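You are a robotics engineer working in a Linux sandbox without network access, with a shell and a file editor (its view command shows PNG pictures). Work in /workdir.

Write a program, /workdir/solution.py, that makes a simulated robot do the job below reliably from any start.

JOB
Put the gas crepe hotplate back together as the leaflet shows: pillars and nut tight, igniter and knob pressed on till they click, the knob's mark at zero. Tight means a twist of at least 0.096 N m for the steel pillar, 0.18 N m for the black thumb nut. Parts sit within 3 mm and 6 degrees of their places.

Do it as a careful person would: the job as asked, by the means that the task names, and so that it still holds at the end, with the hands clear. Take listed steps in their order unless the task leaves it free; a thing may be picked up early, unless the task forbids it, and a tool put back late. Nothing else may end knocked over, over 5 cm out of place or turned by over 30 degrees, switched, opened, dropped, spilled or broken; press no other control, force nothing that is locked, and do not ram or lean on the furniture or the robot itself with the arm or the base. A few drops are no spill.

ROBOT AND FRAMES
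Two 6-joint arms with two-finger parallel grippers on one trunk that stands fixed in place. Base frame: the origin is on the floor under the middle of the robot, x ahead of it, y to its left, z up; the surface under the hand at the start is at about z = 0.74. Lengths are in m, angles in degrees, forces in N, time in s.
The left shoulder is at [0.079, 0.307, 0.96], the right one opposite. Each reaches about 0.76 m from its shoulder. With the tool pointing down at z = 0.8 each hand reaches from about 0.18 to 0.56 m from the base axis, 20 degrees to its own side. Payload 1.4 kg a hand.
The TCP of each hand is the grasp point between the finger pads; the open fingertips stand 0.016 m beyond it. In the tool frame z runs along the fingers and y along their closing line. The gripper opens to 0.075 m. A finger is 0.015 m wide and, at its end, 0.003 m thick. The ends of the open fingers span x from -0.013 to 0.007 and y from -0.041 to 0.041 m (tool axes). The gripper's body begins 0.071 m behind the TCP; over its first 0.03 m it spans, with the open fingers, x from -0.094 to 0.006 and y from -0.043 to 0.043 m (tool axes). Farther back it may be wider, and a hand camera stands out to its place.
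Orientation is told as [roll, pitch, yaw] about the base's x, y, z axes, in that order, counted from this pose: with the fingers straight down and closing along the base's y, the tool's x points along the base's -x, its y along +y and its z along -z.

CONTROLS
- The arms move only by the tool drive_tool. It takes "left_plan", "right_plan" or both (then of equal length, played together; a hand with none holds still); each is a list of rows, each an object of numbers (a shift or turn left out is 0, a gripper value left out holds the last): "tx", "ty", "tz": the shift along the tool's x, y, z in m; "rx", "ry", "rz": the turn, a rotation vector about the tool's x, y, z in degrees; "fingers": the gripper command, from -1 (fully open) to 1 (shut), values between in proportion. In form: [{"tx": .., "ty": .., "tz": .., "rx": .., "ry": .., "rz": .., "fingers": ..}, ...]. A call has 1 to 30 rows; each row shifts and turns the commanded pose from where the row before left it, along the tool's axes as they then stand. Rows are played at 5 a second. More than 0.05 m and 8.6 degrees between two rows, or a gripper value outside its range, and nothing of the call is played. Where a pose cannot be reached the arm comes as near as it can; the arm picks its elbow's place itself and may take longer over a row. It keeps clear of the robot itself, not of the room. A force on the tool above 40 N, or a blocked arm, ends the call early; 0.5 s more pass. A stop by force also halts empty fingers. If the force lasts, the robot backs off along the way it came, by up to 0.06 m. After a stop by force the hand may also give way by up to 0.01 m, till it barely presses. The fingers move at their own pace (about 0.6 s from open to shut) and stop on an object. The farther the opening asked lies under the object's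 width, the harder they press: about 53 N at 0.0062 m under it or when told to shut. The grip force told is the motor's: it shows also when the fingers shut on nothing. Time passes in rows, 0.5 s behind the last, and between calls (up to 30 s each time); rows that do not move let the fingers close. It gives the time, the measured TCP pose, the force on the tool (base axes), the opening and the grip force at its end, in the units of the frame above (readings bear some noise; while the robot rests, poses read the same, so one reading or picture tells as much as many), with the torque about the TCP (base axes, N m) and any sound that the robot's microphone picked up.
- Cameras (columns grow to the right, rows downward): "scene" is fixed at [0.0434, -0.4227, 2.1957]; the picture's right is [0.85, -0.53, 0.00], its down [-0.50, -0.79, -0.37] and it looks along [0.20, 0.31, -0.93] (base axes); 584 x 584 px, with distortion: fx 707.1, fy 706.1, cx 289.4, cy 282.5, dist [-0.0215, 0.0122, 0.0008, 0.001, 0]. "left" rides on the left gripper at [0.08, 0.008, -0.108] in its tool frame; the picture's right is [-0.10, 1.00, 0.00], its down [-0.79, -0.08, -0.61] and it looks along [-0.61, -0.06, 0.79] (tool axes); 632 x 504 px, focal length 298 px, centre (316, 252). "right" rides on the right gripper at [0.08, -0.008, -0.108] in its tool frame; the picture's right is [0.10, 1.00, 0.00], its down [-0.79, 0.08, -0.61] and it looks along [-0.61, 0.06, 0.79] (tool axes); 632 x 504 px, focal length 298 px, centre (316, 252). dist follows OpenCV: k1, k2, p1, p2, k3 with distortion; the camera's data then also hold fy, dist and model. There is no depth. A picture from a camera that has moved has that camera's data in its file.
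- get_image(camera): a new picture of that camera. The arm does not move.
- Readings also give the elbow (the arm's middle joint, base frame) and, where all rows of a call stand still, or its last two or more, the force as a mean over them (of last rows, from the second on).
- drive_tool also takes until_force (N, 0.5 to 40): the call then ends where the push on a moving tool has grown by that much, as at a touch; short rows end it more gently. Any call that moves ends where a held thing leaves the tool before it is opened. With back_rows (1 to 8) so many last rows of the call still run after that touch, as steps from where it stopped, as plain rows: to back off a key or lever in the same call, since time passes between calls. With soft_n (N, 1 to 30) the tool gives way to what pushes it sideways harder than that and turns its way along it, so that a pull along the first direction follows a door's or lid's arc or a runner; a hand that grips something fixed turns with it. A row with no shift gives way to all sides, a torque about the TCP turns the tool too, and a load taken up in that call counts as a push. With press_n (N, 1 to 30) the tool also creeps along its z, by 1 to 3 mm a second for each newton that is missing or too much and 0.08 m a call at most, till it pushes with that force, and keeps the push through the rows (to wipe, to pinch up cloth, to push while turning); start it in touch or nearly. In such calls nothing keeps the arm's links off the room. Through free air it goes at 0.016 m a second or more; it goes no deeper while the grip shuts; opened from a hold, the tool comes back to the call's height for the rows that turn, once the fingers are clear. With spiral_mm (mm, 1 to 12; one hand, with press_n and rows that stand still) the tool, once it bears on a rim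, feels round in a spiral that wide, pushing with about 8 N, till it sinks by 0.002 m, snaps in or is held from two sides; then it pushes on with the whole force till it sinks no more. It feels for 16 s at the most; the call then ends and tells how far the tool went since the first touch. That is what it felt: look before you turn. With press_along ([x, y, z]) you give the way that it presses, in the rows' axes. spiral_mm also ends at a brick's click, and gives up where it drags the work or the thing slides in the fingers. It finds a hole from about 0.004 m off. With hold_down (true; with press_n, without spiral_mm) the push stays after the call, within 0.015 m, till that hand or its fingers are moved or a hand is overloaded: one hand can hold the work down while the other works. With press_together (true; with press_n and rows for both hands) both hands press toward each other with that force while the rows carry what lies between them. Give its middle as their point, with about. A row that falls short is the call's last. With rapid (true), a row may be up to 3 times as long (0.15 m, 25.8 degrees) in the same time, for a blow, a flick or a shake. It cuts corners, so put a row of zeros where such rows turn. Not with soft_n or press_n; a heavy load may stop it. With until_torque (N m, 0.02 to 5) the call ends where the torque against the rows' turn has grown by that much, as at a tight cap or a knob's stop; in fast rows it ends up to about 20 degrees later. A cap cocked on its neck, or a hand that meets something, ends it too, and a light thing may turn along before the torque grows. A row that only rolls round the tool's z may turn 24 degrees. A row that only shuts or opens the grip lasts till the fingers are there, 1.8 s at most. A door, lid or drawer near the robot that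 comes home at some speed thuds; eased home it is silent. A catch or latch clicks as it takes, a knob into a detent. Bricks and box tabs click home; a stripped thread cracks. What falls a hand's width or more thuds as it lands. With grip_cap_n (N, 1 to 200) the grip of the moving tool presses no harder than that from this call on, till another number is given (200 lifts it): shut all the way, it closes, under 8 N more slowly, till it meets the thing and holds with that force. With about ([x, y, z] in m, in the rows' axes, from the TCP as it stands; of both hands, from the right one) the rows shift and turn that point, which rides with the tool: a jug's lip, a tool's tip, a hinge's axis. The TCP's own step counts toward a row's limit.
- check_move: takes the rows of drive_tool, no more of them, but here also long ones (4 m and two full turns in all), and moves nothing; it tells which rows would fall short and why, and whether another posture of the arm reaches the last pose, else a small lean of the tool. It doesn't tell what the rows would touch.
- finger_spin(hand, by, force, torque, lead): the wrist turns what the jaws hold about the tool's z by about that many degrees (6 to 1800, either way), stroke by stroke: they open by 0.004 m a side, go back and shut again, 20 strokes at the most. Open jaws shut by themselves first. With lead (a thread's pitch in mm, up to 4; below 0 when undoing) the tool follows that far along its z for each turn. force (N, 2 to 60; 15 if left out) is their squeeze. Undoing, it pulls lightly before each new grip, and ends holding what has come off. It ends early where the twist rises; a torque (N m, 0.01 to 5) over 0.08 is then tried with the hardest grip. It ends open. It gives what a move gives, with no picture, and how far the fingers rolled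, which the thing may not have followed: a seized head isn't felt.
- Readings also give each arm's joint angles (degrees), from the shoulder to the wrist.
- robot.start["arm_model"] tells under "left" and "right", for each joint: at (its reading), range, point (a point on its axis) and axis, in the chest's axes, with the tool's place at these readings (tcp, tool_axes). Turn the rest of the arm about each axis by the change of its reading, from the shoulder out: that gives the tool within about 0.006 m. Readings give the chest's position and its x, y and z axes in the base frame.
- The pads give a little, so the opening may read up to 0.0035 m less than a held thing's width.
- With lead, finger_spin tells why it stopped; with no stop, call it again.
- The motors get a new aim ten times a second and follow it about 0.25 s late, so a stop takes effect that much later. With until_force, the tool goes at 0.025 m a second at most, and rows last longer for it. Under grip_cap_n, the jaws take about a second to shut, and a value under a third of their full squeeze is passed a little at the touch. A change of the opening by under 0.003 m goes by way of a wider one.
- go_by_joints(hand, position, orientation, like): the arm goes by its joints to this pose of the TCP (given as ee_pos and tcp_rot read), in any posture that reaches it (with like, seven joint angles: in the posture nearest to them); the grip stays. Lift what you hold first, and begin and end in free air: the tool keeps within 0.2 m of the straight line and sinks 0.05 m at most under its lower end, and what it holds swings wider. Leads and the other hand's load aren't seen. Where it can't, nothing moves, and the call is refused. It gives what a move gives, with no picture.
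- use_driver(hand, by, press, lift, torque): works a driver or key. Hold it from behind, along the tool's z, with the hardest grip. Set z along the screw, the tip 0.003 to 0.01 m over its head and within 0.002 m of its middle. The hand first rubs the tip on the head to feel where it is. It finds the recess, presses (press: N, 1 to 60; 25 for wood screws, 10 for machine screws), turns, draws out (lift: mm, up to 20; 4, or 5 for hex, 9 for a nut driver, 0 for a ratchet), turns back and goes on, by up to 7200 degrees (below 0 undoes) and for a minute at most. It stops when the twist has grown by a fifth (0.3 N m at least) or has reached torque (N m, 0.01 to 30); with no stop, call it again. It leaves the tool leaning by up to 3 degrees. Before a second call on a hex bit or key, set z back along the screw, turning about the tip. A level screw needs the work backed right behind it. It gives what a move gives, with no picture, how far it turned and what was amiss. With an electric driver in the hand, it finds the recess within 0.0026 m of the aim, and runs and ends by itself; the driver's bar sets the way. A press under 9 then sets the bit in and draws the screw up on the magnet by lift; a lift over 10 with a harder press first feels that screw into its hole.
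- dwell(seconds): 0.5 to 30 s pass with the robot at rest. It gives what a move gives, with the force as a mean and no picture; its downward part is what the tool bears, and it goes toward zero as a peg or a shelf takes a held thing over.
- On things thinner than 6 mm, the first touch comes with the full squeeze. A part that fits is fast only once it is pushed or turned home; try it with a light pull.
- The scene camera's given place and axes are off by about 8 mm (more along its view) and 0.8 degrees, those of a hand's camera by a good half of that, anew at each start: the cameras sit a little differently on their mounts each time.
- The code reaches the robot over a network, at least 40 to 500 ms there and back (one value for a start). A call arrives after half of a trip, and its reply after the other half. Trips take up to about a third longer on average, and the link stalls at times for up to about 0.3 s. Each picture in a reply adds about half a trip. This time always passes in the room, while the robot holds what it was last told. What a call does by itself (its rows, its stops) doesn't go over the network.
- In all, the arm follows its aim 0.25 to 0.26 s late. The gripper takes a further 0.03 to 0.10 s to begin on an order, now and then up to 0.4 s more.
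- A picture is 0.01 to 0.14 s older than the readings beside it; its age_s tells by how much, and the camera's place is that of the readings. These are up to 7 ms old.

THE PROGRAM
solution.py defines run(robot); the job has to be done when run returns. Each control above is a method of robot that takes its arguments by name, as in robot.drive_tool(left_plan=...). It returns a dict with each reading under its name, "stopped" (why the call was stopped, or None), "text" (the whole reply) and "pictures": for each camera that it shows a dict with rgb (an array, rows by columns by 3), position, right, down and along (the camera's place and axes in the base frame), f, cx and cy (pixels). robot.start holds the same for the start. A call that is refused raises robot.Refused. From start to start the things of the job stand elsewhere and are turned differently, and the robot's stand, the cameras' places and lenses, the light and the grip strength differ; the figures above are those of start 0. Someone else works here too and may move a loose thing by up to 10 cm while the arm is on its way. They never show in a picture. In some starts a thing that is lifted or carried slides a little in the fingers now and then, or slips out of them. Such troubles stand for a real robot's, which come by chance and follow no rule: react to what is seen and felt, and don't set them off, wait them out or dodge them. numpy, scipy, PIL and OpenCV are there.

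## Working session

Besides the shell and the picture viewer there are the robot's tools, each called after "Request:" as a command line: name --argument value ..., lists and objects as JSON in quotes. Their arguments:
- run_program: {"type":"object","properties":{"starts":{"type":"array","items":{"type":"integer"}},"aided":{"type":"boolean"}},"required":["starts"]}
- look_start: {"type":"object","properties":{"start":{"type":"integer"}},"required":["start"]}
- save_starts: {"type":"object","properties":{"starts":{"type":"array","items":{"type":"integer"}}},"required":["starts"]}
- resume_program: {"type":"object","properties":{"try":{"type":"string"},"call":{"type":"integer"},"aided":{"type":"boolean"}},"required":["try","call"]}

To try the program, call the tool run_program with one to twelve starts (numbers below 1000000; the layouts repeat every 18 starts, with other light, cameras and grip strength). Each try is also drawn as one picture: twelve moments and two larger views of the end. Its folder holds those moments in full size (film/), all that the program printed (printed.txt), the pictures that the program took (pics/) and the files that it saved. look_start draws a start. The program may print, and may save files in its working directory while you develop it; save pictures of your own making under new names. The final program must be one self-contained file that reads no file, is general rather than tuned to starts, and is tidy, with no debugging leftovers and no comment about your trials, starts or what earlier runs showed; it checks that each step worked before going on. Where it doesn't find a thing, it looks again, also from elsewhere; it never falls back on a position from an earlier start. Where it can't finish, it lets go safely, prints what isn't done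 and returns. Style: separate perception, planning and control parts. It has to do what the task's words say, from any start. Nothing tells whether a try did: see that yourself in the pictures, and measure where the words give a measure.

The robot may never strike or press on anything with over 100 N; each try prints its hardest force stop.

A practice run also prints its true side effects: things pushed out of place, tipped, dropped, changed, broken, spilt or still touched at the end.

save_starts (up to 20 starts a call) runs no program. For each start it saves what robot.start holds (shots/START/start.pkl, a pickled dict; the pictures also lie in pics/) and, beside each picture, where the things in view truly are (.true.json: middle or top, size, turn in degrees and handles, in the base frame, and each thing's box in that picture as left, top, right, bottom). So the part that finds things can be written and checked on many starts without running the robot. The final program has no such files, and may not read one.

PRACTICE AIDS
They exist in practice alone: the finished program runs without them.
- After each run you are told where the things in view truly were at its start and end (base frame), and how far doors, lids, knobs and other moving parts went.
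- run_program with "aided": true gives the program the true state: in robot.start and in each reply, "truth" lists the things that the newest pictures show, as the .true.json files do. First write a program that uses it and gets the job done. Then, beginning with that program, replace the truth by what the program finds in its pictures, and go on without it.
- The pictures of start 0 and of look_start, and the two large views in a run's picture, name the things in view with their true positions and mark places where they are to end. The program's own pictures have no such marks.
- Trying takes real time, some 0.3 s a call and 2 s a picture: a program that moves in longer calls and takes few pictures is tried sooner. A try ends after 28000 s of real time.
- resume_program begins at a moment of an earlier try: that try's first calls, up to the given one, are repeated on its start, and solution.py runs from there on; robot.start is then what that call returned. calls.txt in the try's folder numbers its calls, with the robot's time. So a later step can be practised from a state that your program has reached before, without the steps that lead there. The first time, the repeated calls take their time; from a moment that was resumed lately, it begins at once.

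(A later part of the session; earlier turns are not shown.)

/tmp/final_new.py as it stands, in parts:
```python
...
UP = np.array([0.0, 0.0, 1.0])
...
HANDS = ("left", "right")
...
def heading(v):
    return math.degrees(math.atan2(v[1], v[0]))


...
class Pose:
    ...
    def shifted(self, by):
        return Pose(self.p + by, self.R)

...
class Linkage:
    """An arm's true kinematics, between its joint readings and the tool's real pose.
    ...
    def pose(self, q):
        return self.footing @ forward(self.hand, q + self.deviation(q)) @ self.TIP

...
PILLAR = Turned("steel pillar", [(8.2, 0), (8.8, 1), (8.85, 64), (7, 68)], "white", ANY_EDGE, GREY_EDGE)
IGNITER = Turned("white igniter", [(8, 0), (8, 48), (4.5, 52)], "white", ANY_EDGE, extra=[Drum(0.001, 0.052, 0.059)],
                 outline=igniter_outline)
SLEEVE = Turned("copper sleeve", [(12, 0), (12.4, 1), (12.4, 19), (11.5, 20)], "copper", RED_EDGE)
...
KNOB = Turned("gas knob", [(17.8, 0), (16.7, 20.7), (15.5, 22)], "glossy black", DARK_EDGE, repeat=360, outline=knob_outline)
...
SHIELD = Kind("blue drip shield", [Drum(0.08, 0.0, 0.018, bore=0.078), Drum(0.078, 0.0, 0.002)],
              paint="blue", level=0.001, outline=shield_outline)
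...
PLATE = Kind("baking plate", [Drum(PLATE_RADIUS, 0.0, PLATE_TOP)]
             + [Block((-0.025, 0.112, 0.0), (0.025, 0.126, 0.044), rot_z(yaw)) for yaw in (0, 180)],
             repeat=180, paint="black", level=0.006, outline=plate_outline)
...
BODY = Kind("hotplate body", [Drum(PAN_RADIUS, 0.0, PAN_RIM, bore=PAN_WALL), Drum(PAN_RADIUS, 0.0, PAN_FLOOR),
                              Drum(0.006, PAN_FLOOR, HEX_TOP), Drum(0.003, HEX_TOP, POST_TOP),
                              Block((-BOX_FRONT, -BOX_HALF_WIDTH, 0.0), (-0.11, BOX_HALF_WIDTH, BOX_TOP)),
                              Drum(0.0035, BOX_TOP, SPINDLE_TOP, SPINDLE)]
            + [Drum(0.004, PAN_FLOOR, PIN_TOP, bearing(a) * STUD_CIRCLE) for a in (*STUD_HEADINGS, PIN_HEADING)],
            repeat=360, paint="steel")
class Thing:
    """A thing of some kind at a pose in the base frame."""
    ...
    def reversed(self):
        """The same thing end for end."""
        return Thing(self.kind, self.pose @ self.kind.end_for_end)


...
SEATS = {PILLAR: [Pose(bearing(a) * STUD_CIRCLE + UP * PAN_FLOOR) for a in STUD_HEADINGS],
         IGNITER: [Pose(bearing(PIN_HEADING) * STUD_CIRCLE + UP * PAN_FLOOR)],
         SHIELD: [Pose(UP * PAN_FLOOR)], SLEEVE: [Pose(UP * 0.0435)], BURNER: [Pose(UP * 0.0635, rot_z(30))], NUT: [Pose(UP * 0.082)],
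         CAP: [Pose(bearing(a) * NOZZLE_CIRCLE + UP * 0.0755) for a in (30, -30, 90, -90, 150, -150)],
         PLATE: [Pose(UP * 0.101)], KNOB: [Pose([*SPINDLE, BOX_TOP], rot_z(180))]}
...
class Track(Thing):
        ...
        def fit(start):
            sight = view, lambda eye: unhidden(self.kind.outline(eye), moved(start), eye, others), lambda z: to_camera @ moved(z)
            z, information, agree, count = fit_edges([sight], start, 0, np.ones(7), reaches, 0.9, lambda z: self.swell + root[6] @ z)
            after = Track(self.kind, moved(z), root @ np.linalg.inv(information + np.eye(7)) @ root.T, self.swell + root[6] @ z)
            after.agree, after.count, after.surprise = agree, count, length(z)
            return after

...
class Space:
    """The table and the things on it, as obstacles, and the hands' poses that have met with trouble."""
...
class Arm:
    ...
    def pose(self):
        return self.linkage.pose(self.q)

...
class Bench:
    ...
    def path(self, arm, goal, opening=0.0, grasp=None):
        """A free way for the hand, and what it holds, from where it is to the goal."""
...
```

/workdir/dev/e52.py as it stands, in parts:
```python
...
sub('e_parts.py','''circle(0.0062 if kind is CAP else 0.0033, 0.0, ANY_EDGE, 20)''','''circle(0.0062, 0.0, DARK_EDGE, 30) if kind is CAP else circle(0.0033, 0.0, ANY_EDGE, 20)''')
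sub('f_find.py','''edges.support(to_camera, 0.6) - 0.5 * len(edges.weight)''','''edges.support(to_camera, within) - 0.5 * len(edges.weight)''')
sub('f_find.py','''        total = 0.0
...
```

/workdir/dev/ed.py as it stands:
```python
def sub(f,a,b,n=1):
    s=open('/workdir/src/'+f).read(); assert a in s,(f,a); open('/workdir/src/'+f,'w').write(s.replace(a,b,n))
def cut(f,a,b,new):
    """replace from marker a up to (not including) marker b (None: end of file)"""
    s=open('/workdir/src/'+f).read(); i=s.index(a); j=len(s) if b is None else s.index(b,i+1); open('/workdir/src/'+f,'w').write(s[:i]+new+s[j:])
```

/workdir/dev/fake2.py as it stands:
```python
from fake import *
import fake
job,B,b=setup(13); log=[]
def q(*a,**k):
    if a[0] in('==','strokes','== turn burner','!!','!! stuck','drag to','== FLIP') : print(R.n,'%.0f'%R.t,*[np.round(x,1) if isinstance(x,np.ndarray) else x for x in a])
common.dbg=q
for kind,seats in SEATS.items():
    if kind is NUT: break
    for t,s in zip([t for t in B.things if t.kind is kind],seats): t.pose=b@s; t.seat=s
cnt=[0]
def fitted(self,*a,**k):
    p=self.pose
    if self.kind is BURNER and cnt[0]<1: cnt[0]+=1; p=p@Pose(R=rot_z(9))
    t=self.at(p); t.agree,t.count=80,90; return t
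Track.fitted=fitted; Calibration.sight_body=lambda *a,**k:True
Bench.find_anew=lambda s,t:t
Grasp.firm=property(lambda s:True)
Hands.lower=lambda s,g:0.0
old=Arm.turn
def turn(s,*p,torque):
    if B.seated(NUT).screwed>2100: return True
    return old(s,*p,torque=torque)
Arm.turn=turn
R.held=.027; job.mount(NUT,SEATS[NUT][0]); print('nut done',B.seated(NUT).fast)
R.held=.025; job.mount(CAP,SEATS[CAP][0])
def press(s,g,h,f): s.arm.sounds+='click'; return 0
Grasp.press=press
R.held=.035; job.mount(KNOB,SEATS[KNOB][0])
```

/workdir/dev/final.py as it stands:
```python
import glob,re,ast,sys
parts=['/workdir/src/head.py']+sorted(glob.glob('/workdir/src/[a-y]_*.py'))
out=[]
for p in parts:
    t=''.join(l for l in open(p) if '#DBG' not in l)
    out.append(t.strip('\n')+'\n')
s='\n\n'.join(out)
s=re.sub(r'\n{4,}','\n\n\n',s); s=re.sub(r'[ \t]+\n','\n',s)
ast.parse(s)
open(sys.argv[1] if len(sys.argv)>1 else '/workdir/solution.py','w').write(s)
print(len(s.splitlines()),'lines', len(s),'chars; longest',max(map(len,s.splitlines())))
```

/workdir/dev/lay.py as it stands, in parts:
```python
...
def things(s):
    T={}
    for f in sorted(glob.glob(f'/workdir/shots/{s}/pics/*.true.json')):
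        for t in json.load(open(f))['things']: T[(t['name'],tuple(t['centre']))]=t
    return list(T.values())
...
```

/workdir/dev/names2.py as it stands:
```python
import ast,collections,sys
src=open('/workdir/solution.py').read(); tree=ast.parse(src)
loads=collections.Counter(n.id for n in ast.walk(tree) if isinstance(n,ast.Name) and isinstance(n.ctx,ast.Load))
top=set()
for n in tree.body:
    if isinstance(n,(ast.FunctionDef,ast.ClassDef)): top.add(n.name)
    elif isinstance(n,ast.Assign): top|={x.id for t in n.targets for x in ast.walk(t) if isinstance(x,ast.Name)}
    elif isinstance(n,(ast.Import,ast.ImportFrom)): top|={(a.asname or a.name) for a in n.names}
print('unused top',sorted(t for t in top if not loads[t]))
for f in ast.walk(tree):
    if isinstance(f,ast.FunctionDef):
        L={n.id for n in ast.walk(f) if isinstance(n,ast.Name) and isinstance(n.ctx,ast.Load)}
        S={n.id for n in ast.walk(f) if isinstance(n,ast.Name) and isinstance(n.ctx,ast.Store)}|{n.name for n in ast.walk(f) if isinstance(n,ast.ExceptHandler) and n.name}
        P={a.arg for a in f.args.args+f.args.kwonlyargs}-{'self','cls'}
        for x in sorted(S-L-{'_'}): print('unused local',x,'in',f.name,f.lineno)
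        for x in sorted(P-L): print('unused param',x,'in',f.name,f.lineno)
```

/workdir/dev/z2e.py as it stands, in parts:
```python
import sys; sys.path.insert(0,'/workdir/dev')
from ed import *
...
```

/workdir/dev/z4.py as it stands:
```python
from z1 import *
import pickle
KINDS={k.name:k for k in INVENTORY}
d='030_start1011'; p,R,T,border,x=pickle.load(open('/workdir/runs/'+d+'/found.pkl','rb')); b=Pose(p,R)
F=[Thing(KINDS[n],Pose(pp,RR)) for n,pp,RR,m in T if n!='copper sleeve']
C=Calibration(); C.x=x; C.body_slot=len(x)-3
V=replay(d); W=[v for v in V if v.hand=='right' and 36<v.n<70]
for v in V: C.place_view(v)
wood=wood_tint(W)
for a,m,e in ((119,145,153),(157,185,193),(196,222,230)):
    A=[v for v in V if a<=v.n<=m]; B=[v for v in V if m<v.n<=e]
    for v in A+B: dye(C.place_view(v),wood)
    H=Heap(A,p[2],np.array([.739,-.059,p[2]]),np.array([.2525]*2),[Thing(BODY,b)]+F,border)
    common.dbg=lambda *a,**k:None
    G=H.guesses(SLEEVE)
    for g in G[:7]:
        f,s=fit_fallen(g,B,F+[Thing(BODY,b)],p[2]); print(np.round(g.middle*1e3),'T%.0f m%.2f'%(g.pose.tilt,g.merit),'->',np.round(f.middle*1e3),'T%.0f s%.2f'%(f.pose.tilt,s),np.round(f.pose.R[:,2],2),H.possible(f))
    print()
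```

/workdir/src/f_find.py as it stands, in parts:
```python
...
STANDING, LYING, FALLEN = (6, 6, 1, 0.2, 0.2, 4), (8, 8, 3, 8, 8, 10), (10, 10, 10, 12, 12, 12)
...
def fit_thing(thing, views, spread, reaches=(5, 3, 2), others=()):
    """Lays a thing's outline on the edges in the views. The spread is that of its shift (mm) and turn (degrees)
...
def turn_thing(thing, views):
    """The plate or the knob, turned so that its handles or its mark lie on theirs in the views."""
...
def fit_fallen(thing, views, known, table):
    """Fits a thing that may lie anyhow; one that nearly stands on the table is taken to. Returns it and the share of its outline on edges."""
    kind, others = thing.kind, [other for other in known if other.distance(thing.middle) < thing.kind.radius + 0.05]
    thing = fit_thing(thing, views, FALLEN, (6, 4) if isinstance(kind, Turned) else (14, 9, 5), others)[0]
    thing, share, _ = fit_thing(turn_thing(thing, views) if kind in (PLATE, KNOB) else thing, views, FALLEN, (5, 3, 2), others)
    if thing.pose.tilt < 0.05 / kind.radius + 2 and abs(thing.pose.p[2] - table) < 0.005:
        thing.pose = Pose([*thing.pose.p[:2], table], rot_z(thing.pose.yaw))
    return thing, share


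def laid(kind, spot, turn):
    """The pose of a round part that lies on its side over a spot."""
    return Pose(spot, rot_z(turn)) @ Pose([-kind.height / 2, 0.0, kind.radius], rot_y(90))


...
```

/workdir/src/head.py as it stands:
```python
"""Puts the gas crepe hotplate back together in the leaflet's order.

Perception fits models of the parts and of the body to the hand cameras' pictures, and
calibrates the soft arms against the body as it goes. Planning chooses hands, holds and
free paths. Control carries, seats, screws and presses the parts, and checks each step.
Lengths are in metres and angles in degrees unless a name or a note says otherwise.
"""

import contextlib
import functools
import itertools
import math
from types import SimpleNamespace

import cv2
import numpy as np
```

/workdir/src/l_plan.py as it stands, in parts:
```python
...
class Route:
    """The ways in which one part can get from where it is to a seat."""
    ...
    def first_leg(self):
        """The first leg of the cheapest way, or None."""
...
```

```bash
cd /workdir/dev; grep -a -H " confirm " ../runs/02*/trace.txt | cut -c1-170; python3 - <<'EOF'
import sys; sys.path.insert(0,'/workdir/dev')
from ed import *
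sub('f_find.py','''    """Fits a thing that may lie anyhow; one that nearly stands on the table is taken to. Returns it and the share of its outline on edges."""''',
'''    """Fits a thing that may lie anyhow; one that nearly stands on the table is taken to. Returns it and the share of its outline on edges.

    The sleeve is about as tall as it is wide, so it is also tried on its side all ways round."""''')
sub('f_find.py','''    thing, share, _ = fit_thing(turn_thing(thing, views) if kind in (PLATE, KNOB) else thing, views, FALLEN, (5, 3, 2), others)
''','''    starts = [turn_thing(thing, views) if kind in (PLATE, KNOB) else thing]
    starts += [Thing(kind, laid(kind, thing.middle - UP * kind.radius, turn)) for turn in range(0, 180, 30) if kind is SLEEVE]
    thing, share, _ = max((fit_thing(start, views, FALLEN, (5, 3, 2), others) for start in starts), key=lambda fit: fit[1])
''')
EOF
cat >> z4.py <<'EOF'
Ls={h:Linkage(h,x[16*k:16*k+10]) for k,h in enumerate(HANDS)}
f,s=fit_fallen(G[0],B,F+[Thing(BODY,b)],p[2]); f.pose=laid(SLEEVE,np.array([.738,-.059,p[2]]),f.pose.shifted([0,0,0]).yaw*0+heading(f.pose.R[:,2]))
sp=Space(p[2],[t for t in F if t.kind not in (PILLAR,IGNITER,SHIELD)]+[Thing(BODY,b),f]+[Thing(k,b@s) for k in (PILLAR,IGNITER,SHIELD) for s in SEATS[k]])
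for t in (f,f.reversed()):
    sp.things[-6]=t
    leg=Route(Ls,t,b@SEATS[SLEEVE][0],sp,border).first_leg(); print(leg and (leg.hand,leg.cost,leg.final))
EOF
time python3 z4.py
```

```text
../runs/023_start182/trace.txt:450 1010s confirm [824.6 307.7 747. ] 78.51653082586591 0.3753545598466267 tru [ 97.  283.5 -65.8] T0 Y158 z40 #31
../runs/023_start183/trace.txt:452 1142s confirm [739.4 -57.6 749.7] 81.87022494970654 0.467074383860049 tru [ 5.9  2.7 -2.9] T90 Y98 z-5 #62
../runs/023_start183/trace.txt:492 1208s confirm [737.6 -57.5 751.2] 29.344340267520497 0.5689579931537757 tru [ 4.1  2.9 -1.5] T90 Y98 z-5 #67
../runs/023_start183/trace.txt:524 1268s confirm [738.7 -58.4 750.3] 27.235590200940102 0.6229916421990646 tru [ 5.2  2.  -2.4] T90 Y98 z-5 #68
../runs/023_start184/trace.txt:780 1871s confirm [488.2 -19.4 867.1] 0.6828865595023732 0.6104389222200252 tru [1.9 1.2 1.2] T0 Y-90 z101 #144
../runs/023_start185/trace.txt:1087 2618s confirm [508.4 325.  850.6] 2.5075317464167703 0.13682551057929668  #163
../runs/023_start185/trace.txt:1101 2644s confirm [496.8 256.2 850.3] 106.08214726200018 0.10880910021673261  #164
../runs/023_start193/trace.txt:581 1587s confirm [579.2 -46.6 795.5] 123.57876095794745 0.5884263023497567 tru [ 4.8  2.4 -0.3] T180 Y27 z44 #88
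../runs/023_start193/trace.txt:929 2398s confirm [578.9 -47.7 795.6] 98.78439730729797 0.5754606594910493 tru [ 4.9  1.6 -0.4] T180 Y27 z44 #162
../runs/023_start193/trace.txt:969 2494s confirm [580.1 -46.8 794.5] 10.797940280931515 0.5735210117540861 tru [ 6.1  2.5 -1.5] T180 Y27 z44 #167
../runs/023_start193/trace.txt:977 2511s confirm [568.2 -54.  810.5] 99.44753752941003 0.4940927737467998 tru [-5.8 -4.7 14.5] T180 Y27 z44 #168
../runs/023_start193/trace.txt:1026 2617s confirm [578.8 -47.  795.6] 99.16439133913279 0.5081967213114754 tru [ 4.7  2.4 -0.4] T180 Y27 z44 #173
../runs/023_start193/trace.txt:1066 2714s confirm [576.5 -46.6 795.6] 92.5489751686019 0.6064408266985858 tru [ 2.4  2.8 -0.4] T180 Y27 z44 #178
../runs/023_start193/trace.txt:1115 2826s confirm [579.  -46.4 795.1] 95.90747407684016 0.6966616963518077 tru [ 4.6  3.7 -0.9] T180 Y27 z44 #183
../runs/023_start193/trace.txt:1159 2922s confirm [577.2 -46.6 795.2] 94.08089849575528 0.525412138303121 tru [ 2.8  3.5 -0.8] T180 Y27 z44 #188
../runs/023_start193/trace.txt:1210 3036s confirm [578.6 -47.3 795. ] 91.17201402567241 0.4839660269873483 tru [ 4.4  3.  -0.9] T180 Y27 z44 #193
../runs/023_start193/trace.txt:1256 3137s confirm [579.1 -46.5 794.4] 86.03063156842533 0.5793917876023512 tru [ 4.9  3.8 -1.5] T180 Y27 z44 #198
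../runs/023_start197/trace.txt:967 2168s confirm [544.5 -86.8 865.9] 0.8769939268958681 0.6439015315129206 tru [ 1.  -1.3 -0.8] T0 Y-86 z101 #164
../runs/024_start200/trace.txt:891 1899s confirm [673.4 -25.9 794.5] 6.86254484948472 0.72242285894311 tru [ 1.5 -1.1  1.8] T180 Y72 z44 #120
../runs/024_start200/trace.txt:1010 2108s confirm [676.6 -23.  790.5] 103.02175665943035 0.670598136054145 tru [ 4.8  1.8 -2.1] T180 Y72 z44 #148
../runs/024_start200/trace.txt:1050 2170s confirm [676.3 -23.3 791.2] 102.45144714055466 0.7830052375793457 tru [ 4.4  1.5 -1.5] T180 Y72 z44 #153
../runs/024_start200/trace.txt:1099 2246s confirm [675.8 -23.1 791. ] 103.40626518804838 0.6926954553482381 tru [ 3.7  0.5 -1.7] T180 Y72 z44 #158
../runs/024_start200/trace.txt:1141 2310s confirm [673.7 -26.  793.1] 90.0832316568923 0.5592535956431244 tru [ 1.7 -2.3  0.4] T180 Y72 z44 #163
../runs/024_start200/trace.txt:1190 2385s confirm [675.6 -24.3 791.9] 83.94170260989917 0.47449429181157327 tru [ 2.3  1.8 -0.8] T180 Y72 z44 #168
../runs/024_start200/trace.txt:1230 2448s confirm [676.3 -22.3 790.4] 104.28861466554565 0.7027045631408692 tru [ 3.   3.8 -2.4] T180 Y72 z44 #173
../runs/024_start200/trace.txt:1279 2522s confirm [675.7 -24.2 791.9] 107.35714282159019 0.6136831891807643 tru [ 3.4 -0.1 -0.9] T180 Y72 z44 #178
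../runs/024_start200/trace.txt:1319 2585s confirm [676.4 -22.7 790.3] 103.33126081134067 0.7300655318469536 tru [ 4.2  1.4 -2.4] T180 Y72 z44 #183
../runs/024_start200/trace.txt:1368 2659s confirm [676.  -23.4 791.3] 103.28427023417944 0.6487857662901586 tru [ 3.5  1.  -1.4] T180 Y72 z44 #188
../runs/024_start200/trace.txt:1410 2722s confirm [676.  -24.  791.8] 108.21718555209644 0.5778206027283961 tru [ 3.5  0.4 -0.9] T180 Y72 z44 #193
../runs/024_start200/trace.txt:1459 2796s confirm [676.6 -23.5 791.2] 105.06883098594456 0.7559209324064708 tru [ 4.   0.5 -1.5] T180 Y72 z44 #198
../runs/024_start200/trace.txt:1499 2857s confirm [677.3 -22.7 790.5] 103.96056160023487 0.5642900678846571 tru [ 4.7  1.3 -2.2] T180 Y72 z44 #203
../runs/024_start203/trace.txt:641 1487s confirm [492.1 324.9 862.4] 81.04739014481386 0.0926942297241144 tru [502.1  60.1 850.8] T0 Y-45 z-740 #132
../runs/024_start206/trace.txt:260 588s confirm [783.4 326.6 789. ] 98.32167857028918 0.4114362177466541 tru [227.5 214.8 -18.8] T129 Y15 z37 #25
../runs/024_start206/trace.txt:373 879s confirm [861.5  99.6 756.2] 63.42852669106194 0.38786542877670405 tru [176.6  76.7 -58.6] T0 Y-127 z40 #44
../runs/024_start206/trace.txt:415 942s confirm [706.5  45.4 779.3] 80.6529217347474 0.17857142857142858 tru [ 21.6  22.5 -35.5] T0 Y-127 z40 #49
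../runs/024_start206/trace.txt:423 954s confirm [897.8 344.6 776.7] 111.28931001832242 0.47699532637725006 tru [212.9 321.7 -38.1] T0 Y-127 z40 #50
../runs/024_start206/trace.txt:472 1030s confirm [823.  109.7 766.1] 60.20574492207468 0.9267699501731179 tru [137.9  86.6 -48.8] T0 Y-127 z40 #55
../runs/024_start206/trace.txt:480 1044s confirm [768.5 485.  763.4] 95.90645490519516 0.3873400646707286 tru [206.5 372.9 -43.5] T126 Y21 z37 #56
../runs/024_start206/trace.txt:518 1104s confirm [827.  252.2 863.8] 78.86350781747149 0.5997170354589562 tru [142.  229.2  48.9] T0 Y-127 z40 #61
../runs/024_start206/trace.txt:565 1181s confirm [711.   30.3 788.1] 81.20689716714485 0.3251959347143406 tru [ 25.7   7.1 -26.9] T0 Y-127 z40 #66
../runs/024_start206/trace.txt:573 1195s confirm [769.2 457.2 752.8] 91.3587464090417 0.40984338727490655 tru [207.  345.  -54.2] T126 Y21 z37 #67
../runs/024_start206/trace.txt:611 1256s confirm [718.  216.1 860.8] 92.94302400805738 0.34663087893755007 tru [155.8 104.   53.8] T126 Y21 z37 #72
../runs/024_start206/trace.txt:1001 2087s confirm [675.3 -24.6 810.2] 84.37758169911316 0.3666345615105089 tru [-10.9 -48.   -5.1] T0 Y-127 z40 #77
../runs/024_start207/trace.txt:142 308s confirm [ 425.3 -559.3  753. ] 89.21349122580612 0.8354830622673035 tru [ 3.6 -3.8 -0.4] T90 Y151 z-4 #14
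../runs/026_start218/trace.txt:506 1161s confirm [647.1 -30.8 841.6] 22.628847590235335 0.6794523459214431 tru [-0.6  0.   0.2] T23 Y-50 z49 #44
[751. -56. 743.] T94 m0.46 -> [740. -60. 752.] T95 s0.71 [ 0.97  0.23 -0.08] True
[751. -56. 743.] T93 m0.45 -> [740. -60. 752.] T95 s0.71 [ 0.97  0.23 -0.08] True
[740. -58. 751.] T97 m0.43 -> [740. -60. 752.] T95 s0.70 [ 0.97  0.24 -0.08] True
[741. -58. 751.] T97 m0.43 -> [740. -60. 752.] T95 s0.70 [ 0.97  0.24 -0.08] True
[747. -57. 746.] T15 m0.42 -> [740. -60. 752.] T95 s0.71 [ 0.97  0.24 -0.08] True
[740. -58. 751.] T97 m0.41 -> [740. -60. 752.] T95 s0.70 [ 0.97  0.24 -0.09] True
[740. -58. 751.] T97 m0.39 -> [740. -60. 752.] T95 s0.70 [ 0.97  0.24 -0.08] True

[747. -56. 746.] T91 m0.43 -> [740. -59. 752.] T98 s0.80 [ 0.97  0.21 -0.13] True
[749. -56. 745.] T92 m0.42 -> [740. -59. 752.] T97 s0.80 [ 0.97  0.22 -0.12] True
[744. -57. 748.] T92 m0.42 -> [740. -59. 752.] T97 s0.80 [ 0.97  0.22 -0.13] True
[746. -56. 747.] T91 m0.41 -> [740. -59. 752.] T97 s0.80 [ 0.97  0.22 -0.13] True
[744. -57. 748.] T92 m0.41 -> [740. -59. 752.] T97 s0.80 [ 0.97  0.21 -0.13] True
[743. -57. 749.] T93 m0.40 -> [740. -59. 752.] T97 s0.80 [ 0.97  0.21 -0.13] True
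[743. -57. 749.] T93 m0.38 -> [740. -59. 752.] T97 s0.81 [ 0.97  0.21 -0.13] True

[742. -58. 750.] T94 m0.45 -> [740. -59. 752.] T95 s0.75 [ 0.97  0.22 -0.09] True
[742. -58. 749.] T94 m0.45 -> [740. -59. 752.] T95 s0.76 [ 0.97  0.22 -0.09] True
[741. -58. 750.] T95 m0.43 -> [740. -59. 752.] T95 s0.75 [ 0.97  0.22 -0.09] True
[741. -58. 750.] T95 m0.43 -> [740. -59. 752.] T95 s0.76 [ 0.97  0.22 -0.09] True
[743. -58. 749.] T93 m0.42 -> [740. -59. 752.] T95 s0.75 [ 0.97  0.22 -0.09] True
[742. -58. 750.] T94 m0.40 -> [740. -59. 752.] T96 s0.76 [ 0.97  0.22 -0.11] True
[741. -58. 751.] T96 m0.39 -> [740. -59. 752.] T95 s0.76 [ 0.97  0.22 -0.09] True

None
None
real	0m16.766s
user	0m16.624s
sys	0m0.287s
```

```bash
cd /workdir/dev; python3 final.py; python3 names2.py; python3 names.py | grep undefined; grep -i "dbg\|tru(" ../solution.py; wc ../solution.py; ls -la /tmp/final_0*.py; diff <(cat /tmp/final_027.py) ../solution.py | head -300
```

```text
3176 lines 159630 chars; longest 150
unused top []
unused param eye in board_outline 969
unused param eye in leaflet_outline 973
unused param eye in mark_outline 978
  3176  19185 159630 ../solution.py
-rw-r--r-- 1 agent agent 156759 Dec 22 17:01 /tmp/final_027.py
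782a783,789
>     def stray_turn(self, views):
>         """How far the red box, in all these views together, is seen turned about the pan from where it is thought to be."""
>         body, turns = self.body, np.arange(-25, 25.1, 0.5)
>         scores = sum(placement_scores(view, box_outline(body.inv().apply(view.camera.p)),
>                                       [view.camera.inv() @ body @ Pose(R=rot_z(turn)) for turn in turns], 1.5) for view in views)
>         return turns[np.argmax(scores)]
> 
786,787c793,794
<         The first view has the least to go by, so it is fitted anew at the end; if the others disagree, another goes first."""
<         known = self.terms
---
>         The first view has the least to go by, so it is fitted anew at the end; if the others disagree, another goes first.
>         The round pan fits at any turn, so the box has to bear the result out."""
789c796
<             self.terms, fitted = list(known), []
---
>             known, fitted = list(self.terms), []
794c801,802
<             if len(fitted) >= 4:
---
>             turn = self.stray_turn(fitted) if len(fitted) >= 4 else None
>             if turn is not None and abs(turn) < 1.2:
799c807
<             self.terms = known
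---
>             body, self.terms = self.body, known
801a810,811
>             if turn is not None:
>                 self.put_body(body @ Pose(R=rot_z(turn)), 12, 1.5)
1190c1200,1202
<     """Fits a thing that may lie anyhow; one that nearly stands on the table is taken to. Returns it and the share of its outline on edges."""
---
>     """Fits a thing that may lie anyhow; one that nearly stands on the table is taken to. Returns it and the share of its outline on edges.
> 
>     The sleeve is about as tall as it is wide, so it is also tried on its side all ways round."""
1193c1205,1207
<     thing, share, _ = fit_thing(turn_thing(thing, views) if kind in (PLATE, KNOB) else thing, views, FALLEN, (5, 3, 2), others)
---
>     starts = [turn_thing(thing, views) if kind in (PLATE, KNOB) else thing]
>     starts += [Thing(kind, laid(kind, thing.middle - UP * kind.radius, turn)) for turn in range(0, 180, 30) if kind is SLEEVE]
>     thing, share, _ = max((fit_thing(start, views, FALLEN, (5, 3, 2), others) for start in starts), key=lambda fit: fit[1])
1697c1711
< STROKE_REACH, BODY_SHIFT = 0.705, 0.041
---
> DRAG_REACH, STROKE_REACH, BODY_SHIFT = 0.68, 0.705, 0.041
1763c1777,1779
<     """The shut fingers, hooked over the far edge of a part's top or into its bore: this reaches farther than any pinch."""
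---
>     """The shut fingers, hooked over the far edge of a part's top or into its bore: this reaches farther than any pinch.
> 
>     A short hook may end up in the sleeve's bore, where steep fingers would tip it over."""
1770c1786,1787
<         holds.append(Hold(kind, Pose([far, 0.0, top] - R @ underside, R), cost, drags=True))
---
>         steepness = max(63 - lean, 0) / 4 * (kind is SLEEVE)
>         holds.append(Hold(kind, Pose([far, 0.0, top] - R @ underside, R), cost * (1 + steepness), drags=True))
1781c1798
<     An elbow that is nearly straight is dear, because the motors then sense forces that are not there."""
---
>     An elbow that is nearly straight is dear, because the motors then sense forces that are not there; after trouble it is dearer."""
1793,1794c1810,1813
<         terms = [leans[good] / 35, (14 - margins) / 9, (LEAST_BEND + 3 - bends) / 3, (0.008 - gap) / 0.004, low / 0.004, (0.012 - own) / 0.008]
<         total = np.sum(np.maximum(terms, 0) ** 2, 0) + [TROUBLE_COST * space.troubles(linkage.hand, tool) for tool in tools]
---
>         troubles = np.array([space.troubles(linkage.hand, tool) for tool in tools])
>         straight = LEAST_BEND + 3 + 3 * np.minimum(troubles, 2) - bends
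>         terms = [leans[good] / 35, (14 - margins) / 9, straight / 3, (0.008 - gap) / 0.004, low / 0.004, (0.012 - own) / 0.008]
>         total = np.sum(np.maximum(terms, 0) ** 2, 0) + TROUBLE_COST * troubles
1823a1843,1847
> def cheapest(legs):
>     """The cheapest of these legs that can be done, or None."""
>     return min((leg for leg in legs if np.isfinite(leg.cost)), key=lambda leg: leg.cost, default=None)
> 
> 
1864a1889,1902
> def drag_legs(linkage, thing, space):
>     """Legs by which one hand draws a far part nearer."""
>     hand, holds, inward = linkage.hand, DRAGS[thing.kind], (arm_base(linkage.hand) - thing.pose.p)[:2]
>     first = hold_costs(linkage, holds, thing.pose, space) if length(inward) > DRAG_REACH else np.full(1, math.inf)
>     for turn, way in itertools.product((0, -25, 25), (0.055, 0.03)) if np.isfinite(first.min()) else ():
>         goal = thing.pose.shifted(bearing(heading(inward) + turn) * way)
>         lane = np.linspace(thing.pose.p, goal.p, 6)[1:] + UP * 0.005
>         if all(other.distance(lane).min() > thing.kind.radius + 0.004 for other in space.things):
>             total = np.max([first] + [hold_costs(linkage, holds, thing.pose.blend(goal, share), space) for share in (0.5, 1.0)], 0)
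>             total += (wrap(YAWS + thing.pose.yaw - heading(-inward) - turn) / 8) ** 2
>             row, column = np.unravel_index(np.argmin(total), total.shape)
>             yield Leg(hand, thing, holds[row], YAWS[column], goal, DRAG_COST + total[row, column] / 4 + abs(turn) / 20 - 20 * way)
> 
> 
1922,1935d1959
<     def dragged(self, hand):
<         """Legs that draw a far part nearer."""
<         thing, linkage, holds = self.thing, self.linkages[hand], DRAGS[self.thing.kind]
<         inward = (arm_base(hand) - thing.pose.p)[:2]
<         first = hold_costs(linkage, holds, thing.pose, self.space) if length(inward) > 0.68 else np.full(1, math.inf)
<         for turn, way in itertools.product((0, -25, 25), (0.055, 0.03)) if np.isfinite(first.min()) else ():
<             goal = thing.pose.shifted(bearing(heading(inward) + turn) * way)
<             lane = np.linspace(thing.pose.p, goal.p, 6)[1:] + UP * 0.005
<             if all(other.distance(lane).min() > thing.kind.radius + 0.004 for other in self.space.things):
<                 total = np.max([first] + [hold_costs(linkage, holds, thing.pose.blend(goal, share), self.space) for share in (0.5, 1.0)], 0)
<                 total += (wrap(YAWS + thing.pose.yaw - heading(-inward) - turn) / 8) ** 2
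<                 row, column = np.unravel_index(np.argmin(total), total.shape)
<                 yield Leg(hand, thing, holds[row], YAWS[column], goal, DRAG_COST + total[row, column] / 4 + abs(turn) / 20 - 20 * way)
< 
1950,1953c1974,1976
<             if thing.pose.tilt < 45 and thing.kind in DRAGS and min(costs.min() for costs in self.picks.values()) > 6:
<                 legs += self.dragged(nearest_hand(thing.pose.p))
<         best = min(legs, key=lambda leg: leg.cost)
<         return best if np.isfinite(best.cost) else None
---
>                 if thing.pose.tilt < 45 and thing.kind in DRAGS and min(costs.min() for costs in self.picks.values()) > 6:
>                     legs += drag_legs(self.linkages[hand], thing, self.space)
>         return cheapest(legs)
1975,1979c1998,2013
< def plan_body_shift(linkages, body, space):
<     """The leg that slides the body, by its post, so that its farthest stud can be worked on; None if there is no need or way."""
<     stud = max(((body @ seat).p for seat in SEATS[PILLAR]), key=reach_to)
<     if reach_to(stud) < STROKE_REACH:
<         return None
---
> def hemmed_in(linkages, thing, body):
>     """Whether the body, once its pillars stand, keeps the hands from the straight way to a far part."""
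>     def cost(*obstacles):
>         space = Space(body.p[2], obstacles)
>         pinches = [hold_costs(linkage, HOLDS[thing.kind], thing.pose, space).min() for linkage in linkages.values()]
>         return min(pinches + [leg.cost for linkage in linkages.values() for leg in drag_legs(linkage, thing, space)])
> 
>     if thing.kind not in DRAGS or thing.pose.tilt > 45 or reach_to(thing.pose.p) < DRAG_REACH:
>         return False
>     hemmed = cost(Thing(BODY, body), *(Thing(PILLAR, body @ seat) for seat in SEATS[PILLAR]))
>     return hemmed > DRAG_COST + 1.5 and hemmed > cost() + 1.0
> 
> 
> def body_shifts(linkages, body, space):
>     """The shifts of the body that would help, best first: toward the arms if a stud is too far off, else out of the way to a far part."""
>     studs = body.apply([seat.p for seat in SEATS[PILLAR]])
1982c2016,2036
<     shifts = [bearing(a) * BODY_SHIFT * share for a in range(130, 231, 5) for share in (1.0, 0.85, 0.7)]
---
> 
>     def farthest(shift):
>         return max(map(reach_to, studs + shift))
> 
>     def room(shift):
>         return min(other.distance(rim + shift * share).min() for other in others for share in (0.5, 0.75, 1.0))
> 
>     shifts = [bearing(a) * BODY_SHIFT * share for a in range(70, 291, 5) for share in (1.0, 0.85, 0.7)]
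>     if farthest(0.0) > STROKE_REACH:
>         return sorted((shift for shift in shifts if farthest(shift) < farthest(0.0) - 0.01 and room(shift) > 0.005), key=farthest)
>     for thing in others:
>         if hemmed_in(linkages, thing, body):
>             aside = np.cross(UP, outward(nearest_hand(thing.pose.p), thing.pose.p))
>             aside *= np.sign(aside @ (body.p - thing.pose.p))
>             shifts = [shift for shift in shifts if shift @ aside > 0.015 and farthest(shift) < STROKE_REACH - 0.02 and room(shift) > 0.008]
>             return sorted(shifts, key=lambda shift: -shift @ aside - min(room(shift), 0.018))
>     return []
> 
> 
> def plan_body_shift(linkages, body, space):
>     """The leg that slides the body by its post; None if there is no need or way."""
1985,1992c2039,2045
<     for shift in sorted(shifts, key=lambda shift: reach_to(stud + shift)):
<         if all(other.distance(rim + shift * share).min() > 0.005 for other in others for share in (0.5, 0.75, 1.0)):
<             hand = nearest_hand(stud + shift)
<             costs = hold_costs(linkages[hand], HOLDS[POST], post.pose, space) + np.abs(wrap(YAWS + body.yaw - heading(-shift))) / 20
<             row, column = np.unravel_index(np.argmin(costs), costs.shape)
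<             if np.isfinite(costs[row, column]):
<                 return Leg(hand, post, HOLDS[POST][row], YAWS[column], post.pose.shifted(shift), costs[row, column])
<     return None
---
>     legs = []
>     for shift, hand in itertools.product(body_shifts(linkages, body, space)[:1], HANDS):
>         costs = hold_costs(linkages[hand], HOLDS[POST], post.pose, space) + np.abs(wrap(YAWS + body.yaw - heading(-shift))) / 20
>         costs += angle_between(outward(hand, body.p), -shift) / 15
>         row, column = np.unravel_index(np.argmin(costs), costs.shape)
>         legs.append(Leg(hand, post, HOLDS[POST][row], YAWS[column], post.pose.shifted(shift), costs[row, column]))
>     return cheapest(legs)
2005c2058
<     return min((leg for leg in legs if np.isfinite(leg.cost)), key=lambda leg: leg.cost, default=None)
---
>     return cheapest(legs)
3075,3078c3128,3131
<     def draw_body_near(self):
<         """Slides the body a little nearer if a stud is too far off to screw a pillar on."""
<         leg = plan_body_shift(self.bench.linkages, self.bench.calibration.body, self.bench.space)
<         if leg and not self.body_slid:
---
>     def shift_body(self):
>         """Slides the body a little if a stud is too far off to screw a pillar on, or if it bars the way to a far part."""
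>         leg = None if self.body_slid else plan_body_shift(self.bench.linkages, self.bench.calibration.body, self.bench.space)
>         if leg:
3098c3151
<         self.insist(self.draw_body_near)
---
>         self.insist(self.shift_body)
```

```bash
cd /workdir/dev; cp ../solution.py /tmp/final_031.py; (time timeout 500 python3 fake2.py 2>&1 | tail -30)
```

```text
0 0 == black thumb nut right False drag cost 13.9 lean 63/63 [ 767.9 -170.3  741.2] [ 743.4 -187.7  741.2]
11 22 drag to [-40.9 -20.9 -35.7  -0.5   6.2  -1. ] [-24.5 -17.4   0. ] [0, 0, 0]
13 24 == black thumb nut right False  cost 8.2 lean 54/54 [ 727.  -191.2  741.2] [ 480. -460.  740.]
30 52 == black thumb nut right True  cost 0.7 lean 10/10 [ 480. -460.  740.] 
48 81 strokes right 450.0 315.0 19.999999999999993
93 241 strokes right 450.0 315.0 19.999999999999993
104 259 == turn burner right [ 3.8  8.4  0.   0.   0.  -9. ] 0.16326530612244813
115 276 strokes right 450.0 315.0 19.999999999999993
nut done True
127 293 == brass flame cap right True  cost 1.6 lean 30/30 [319.  -47.2 741.2] 
145 321 == gas knob right True  cost 0.9 lean 10/10 [355.9  98.4 741.2] 
real	0m7.245s
user	0m7.322s
sys	0m0.016s
```

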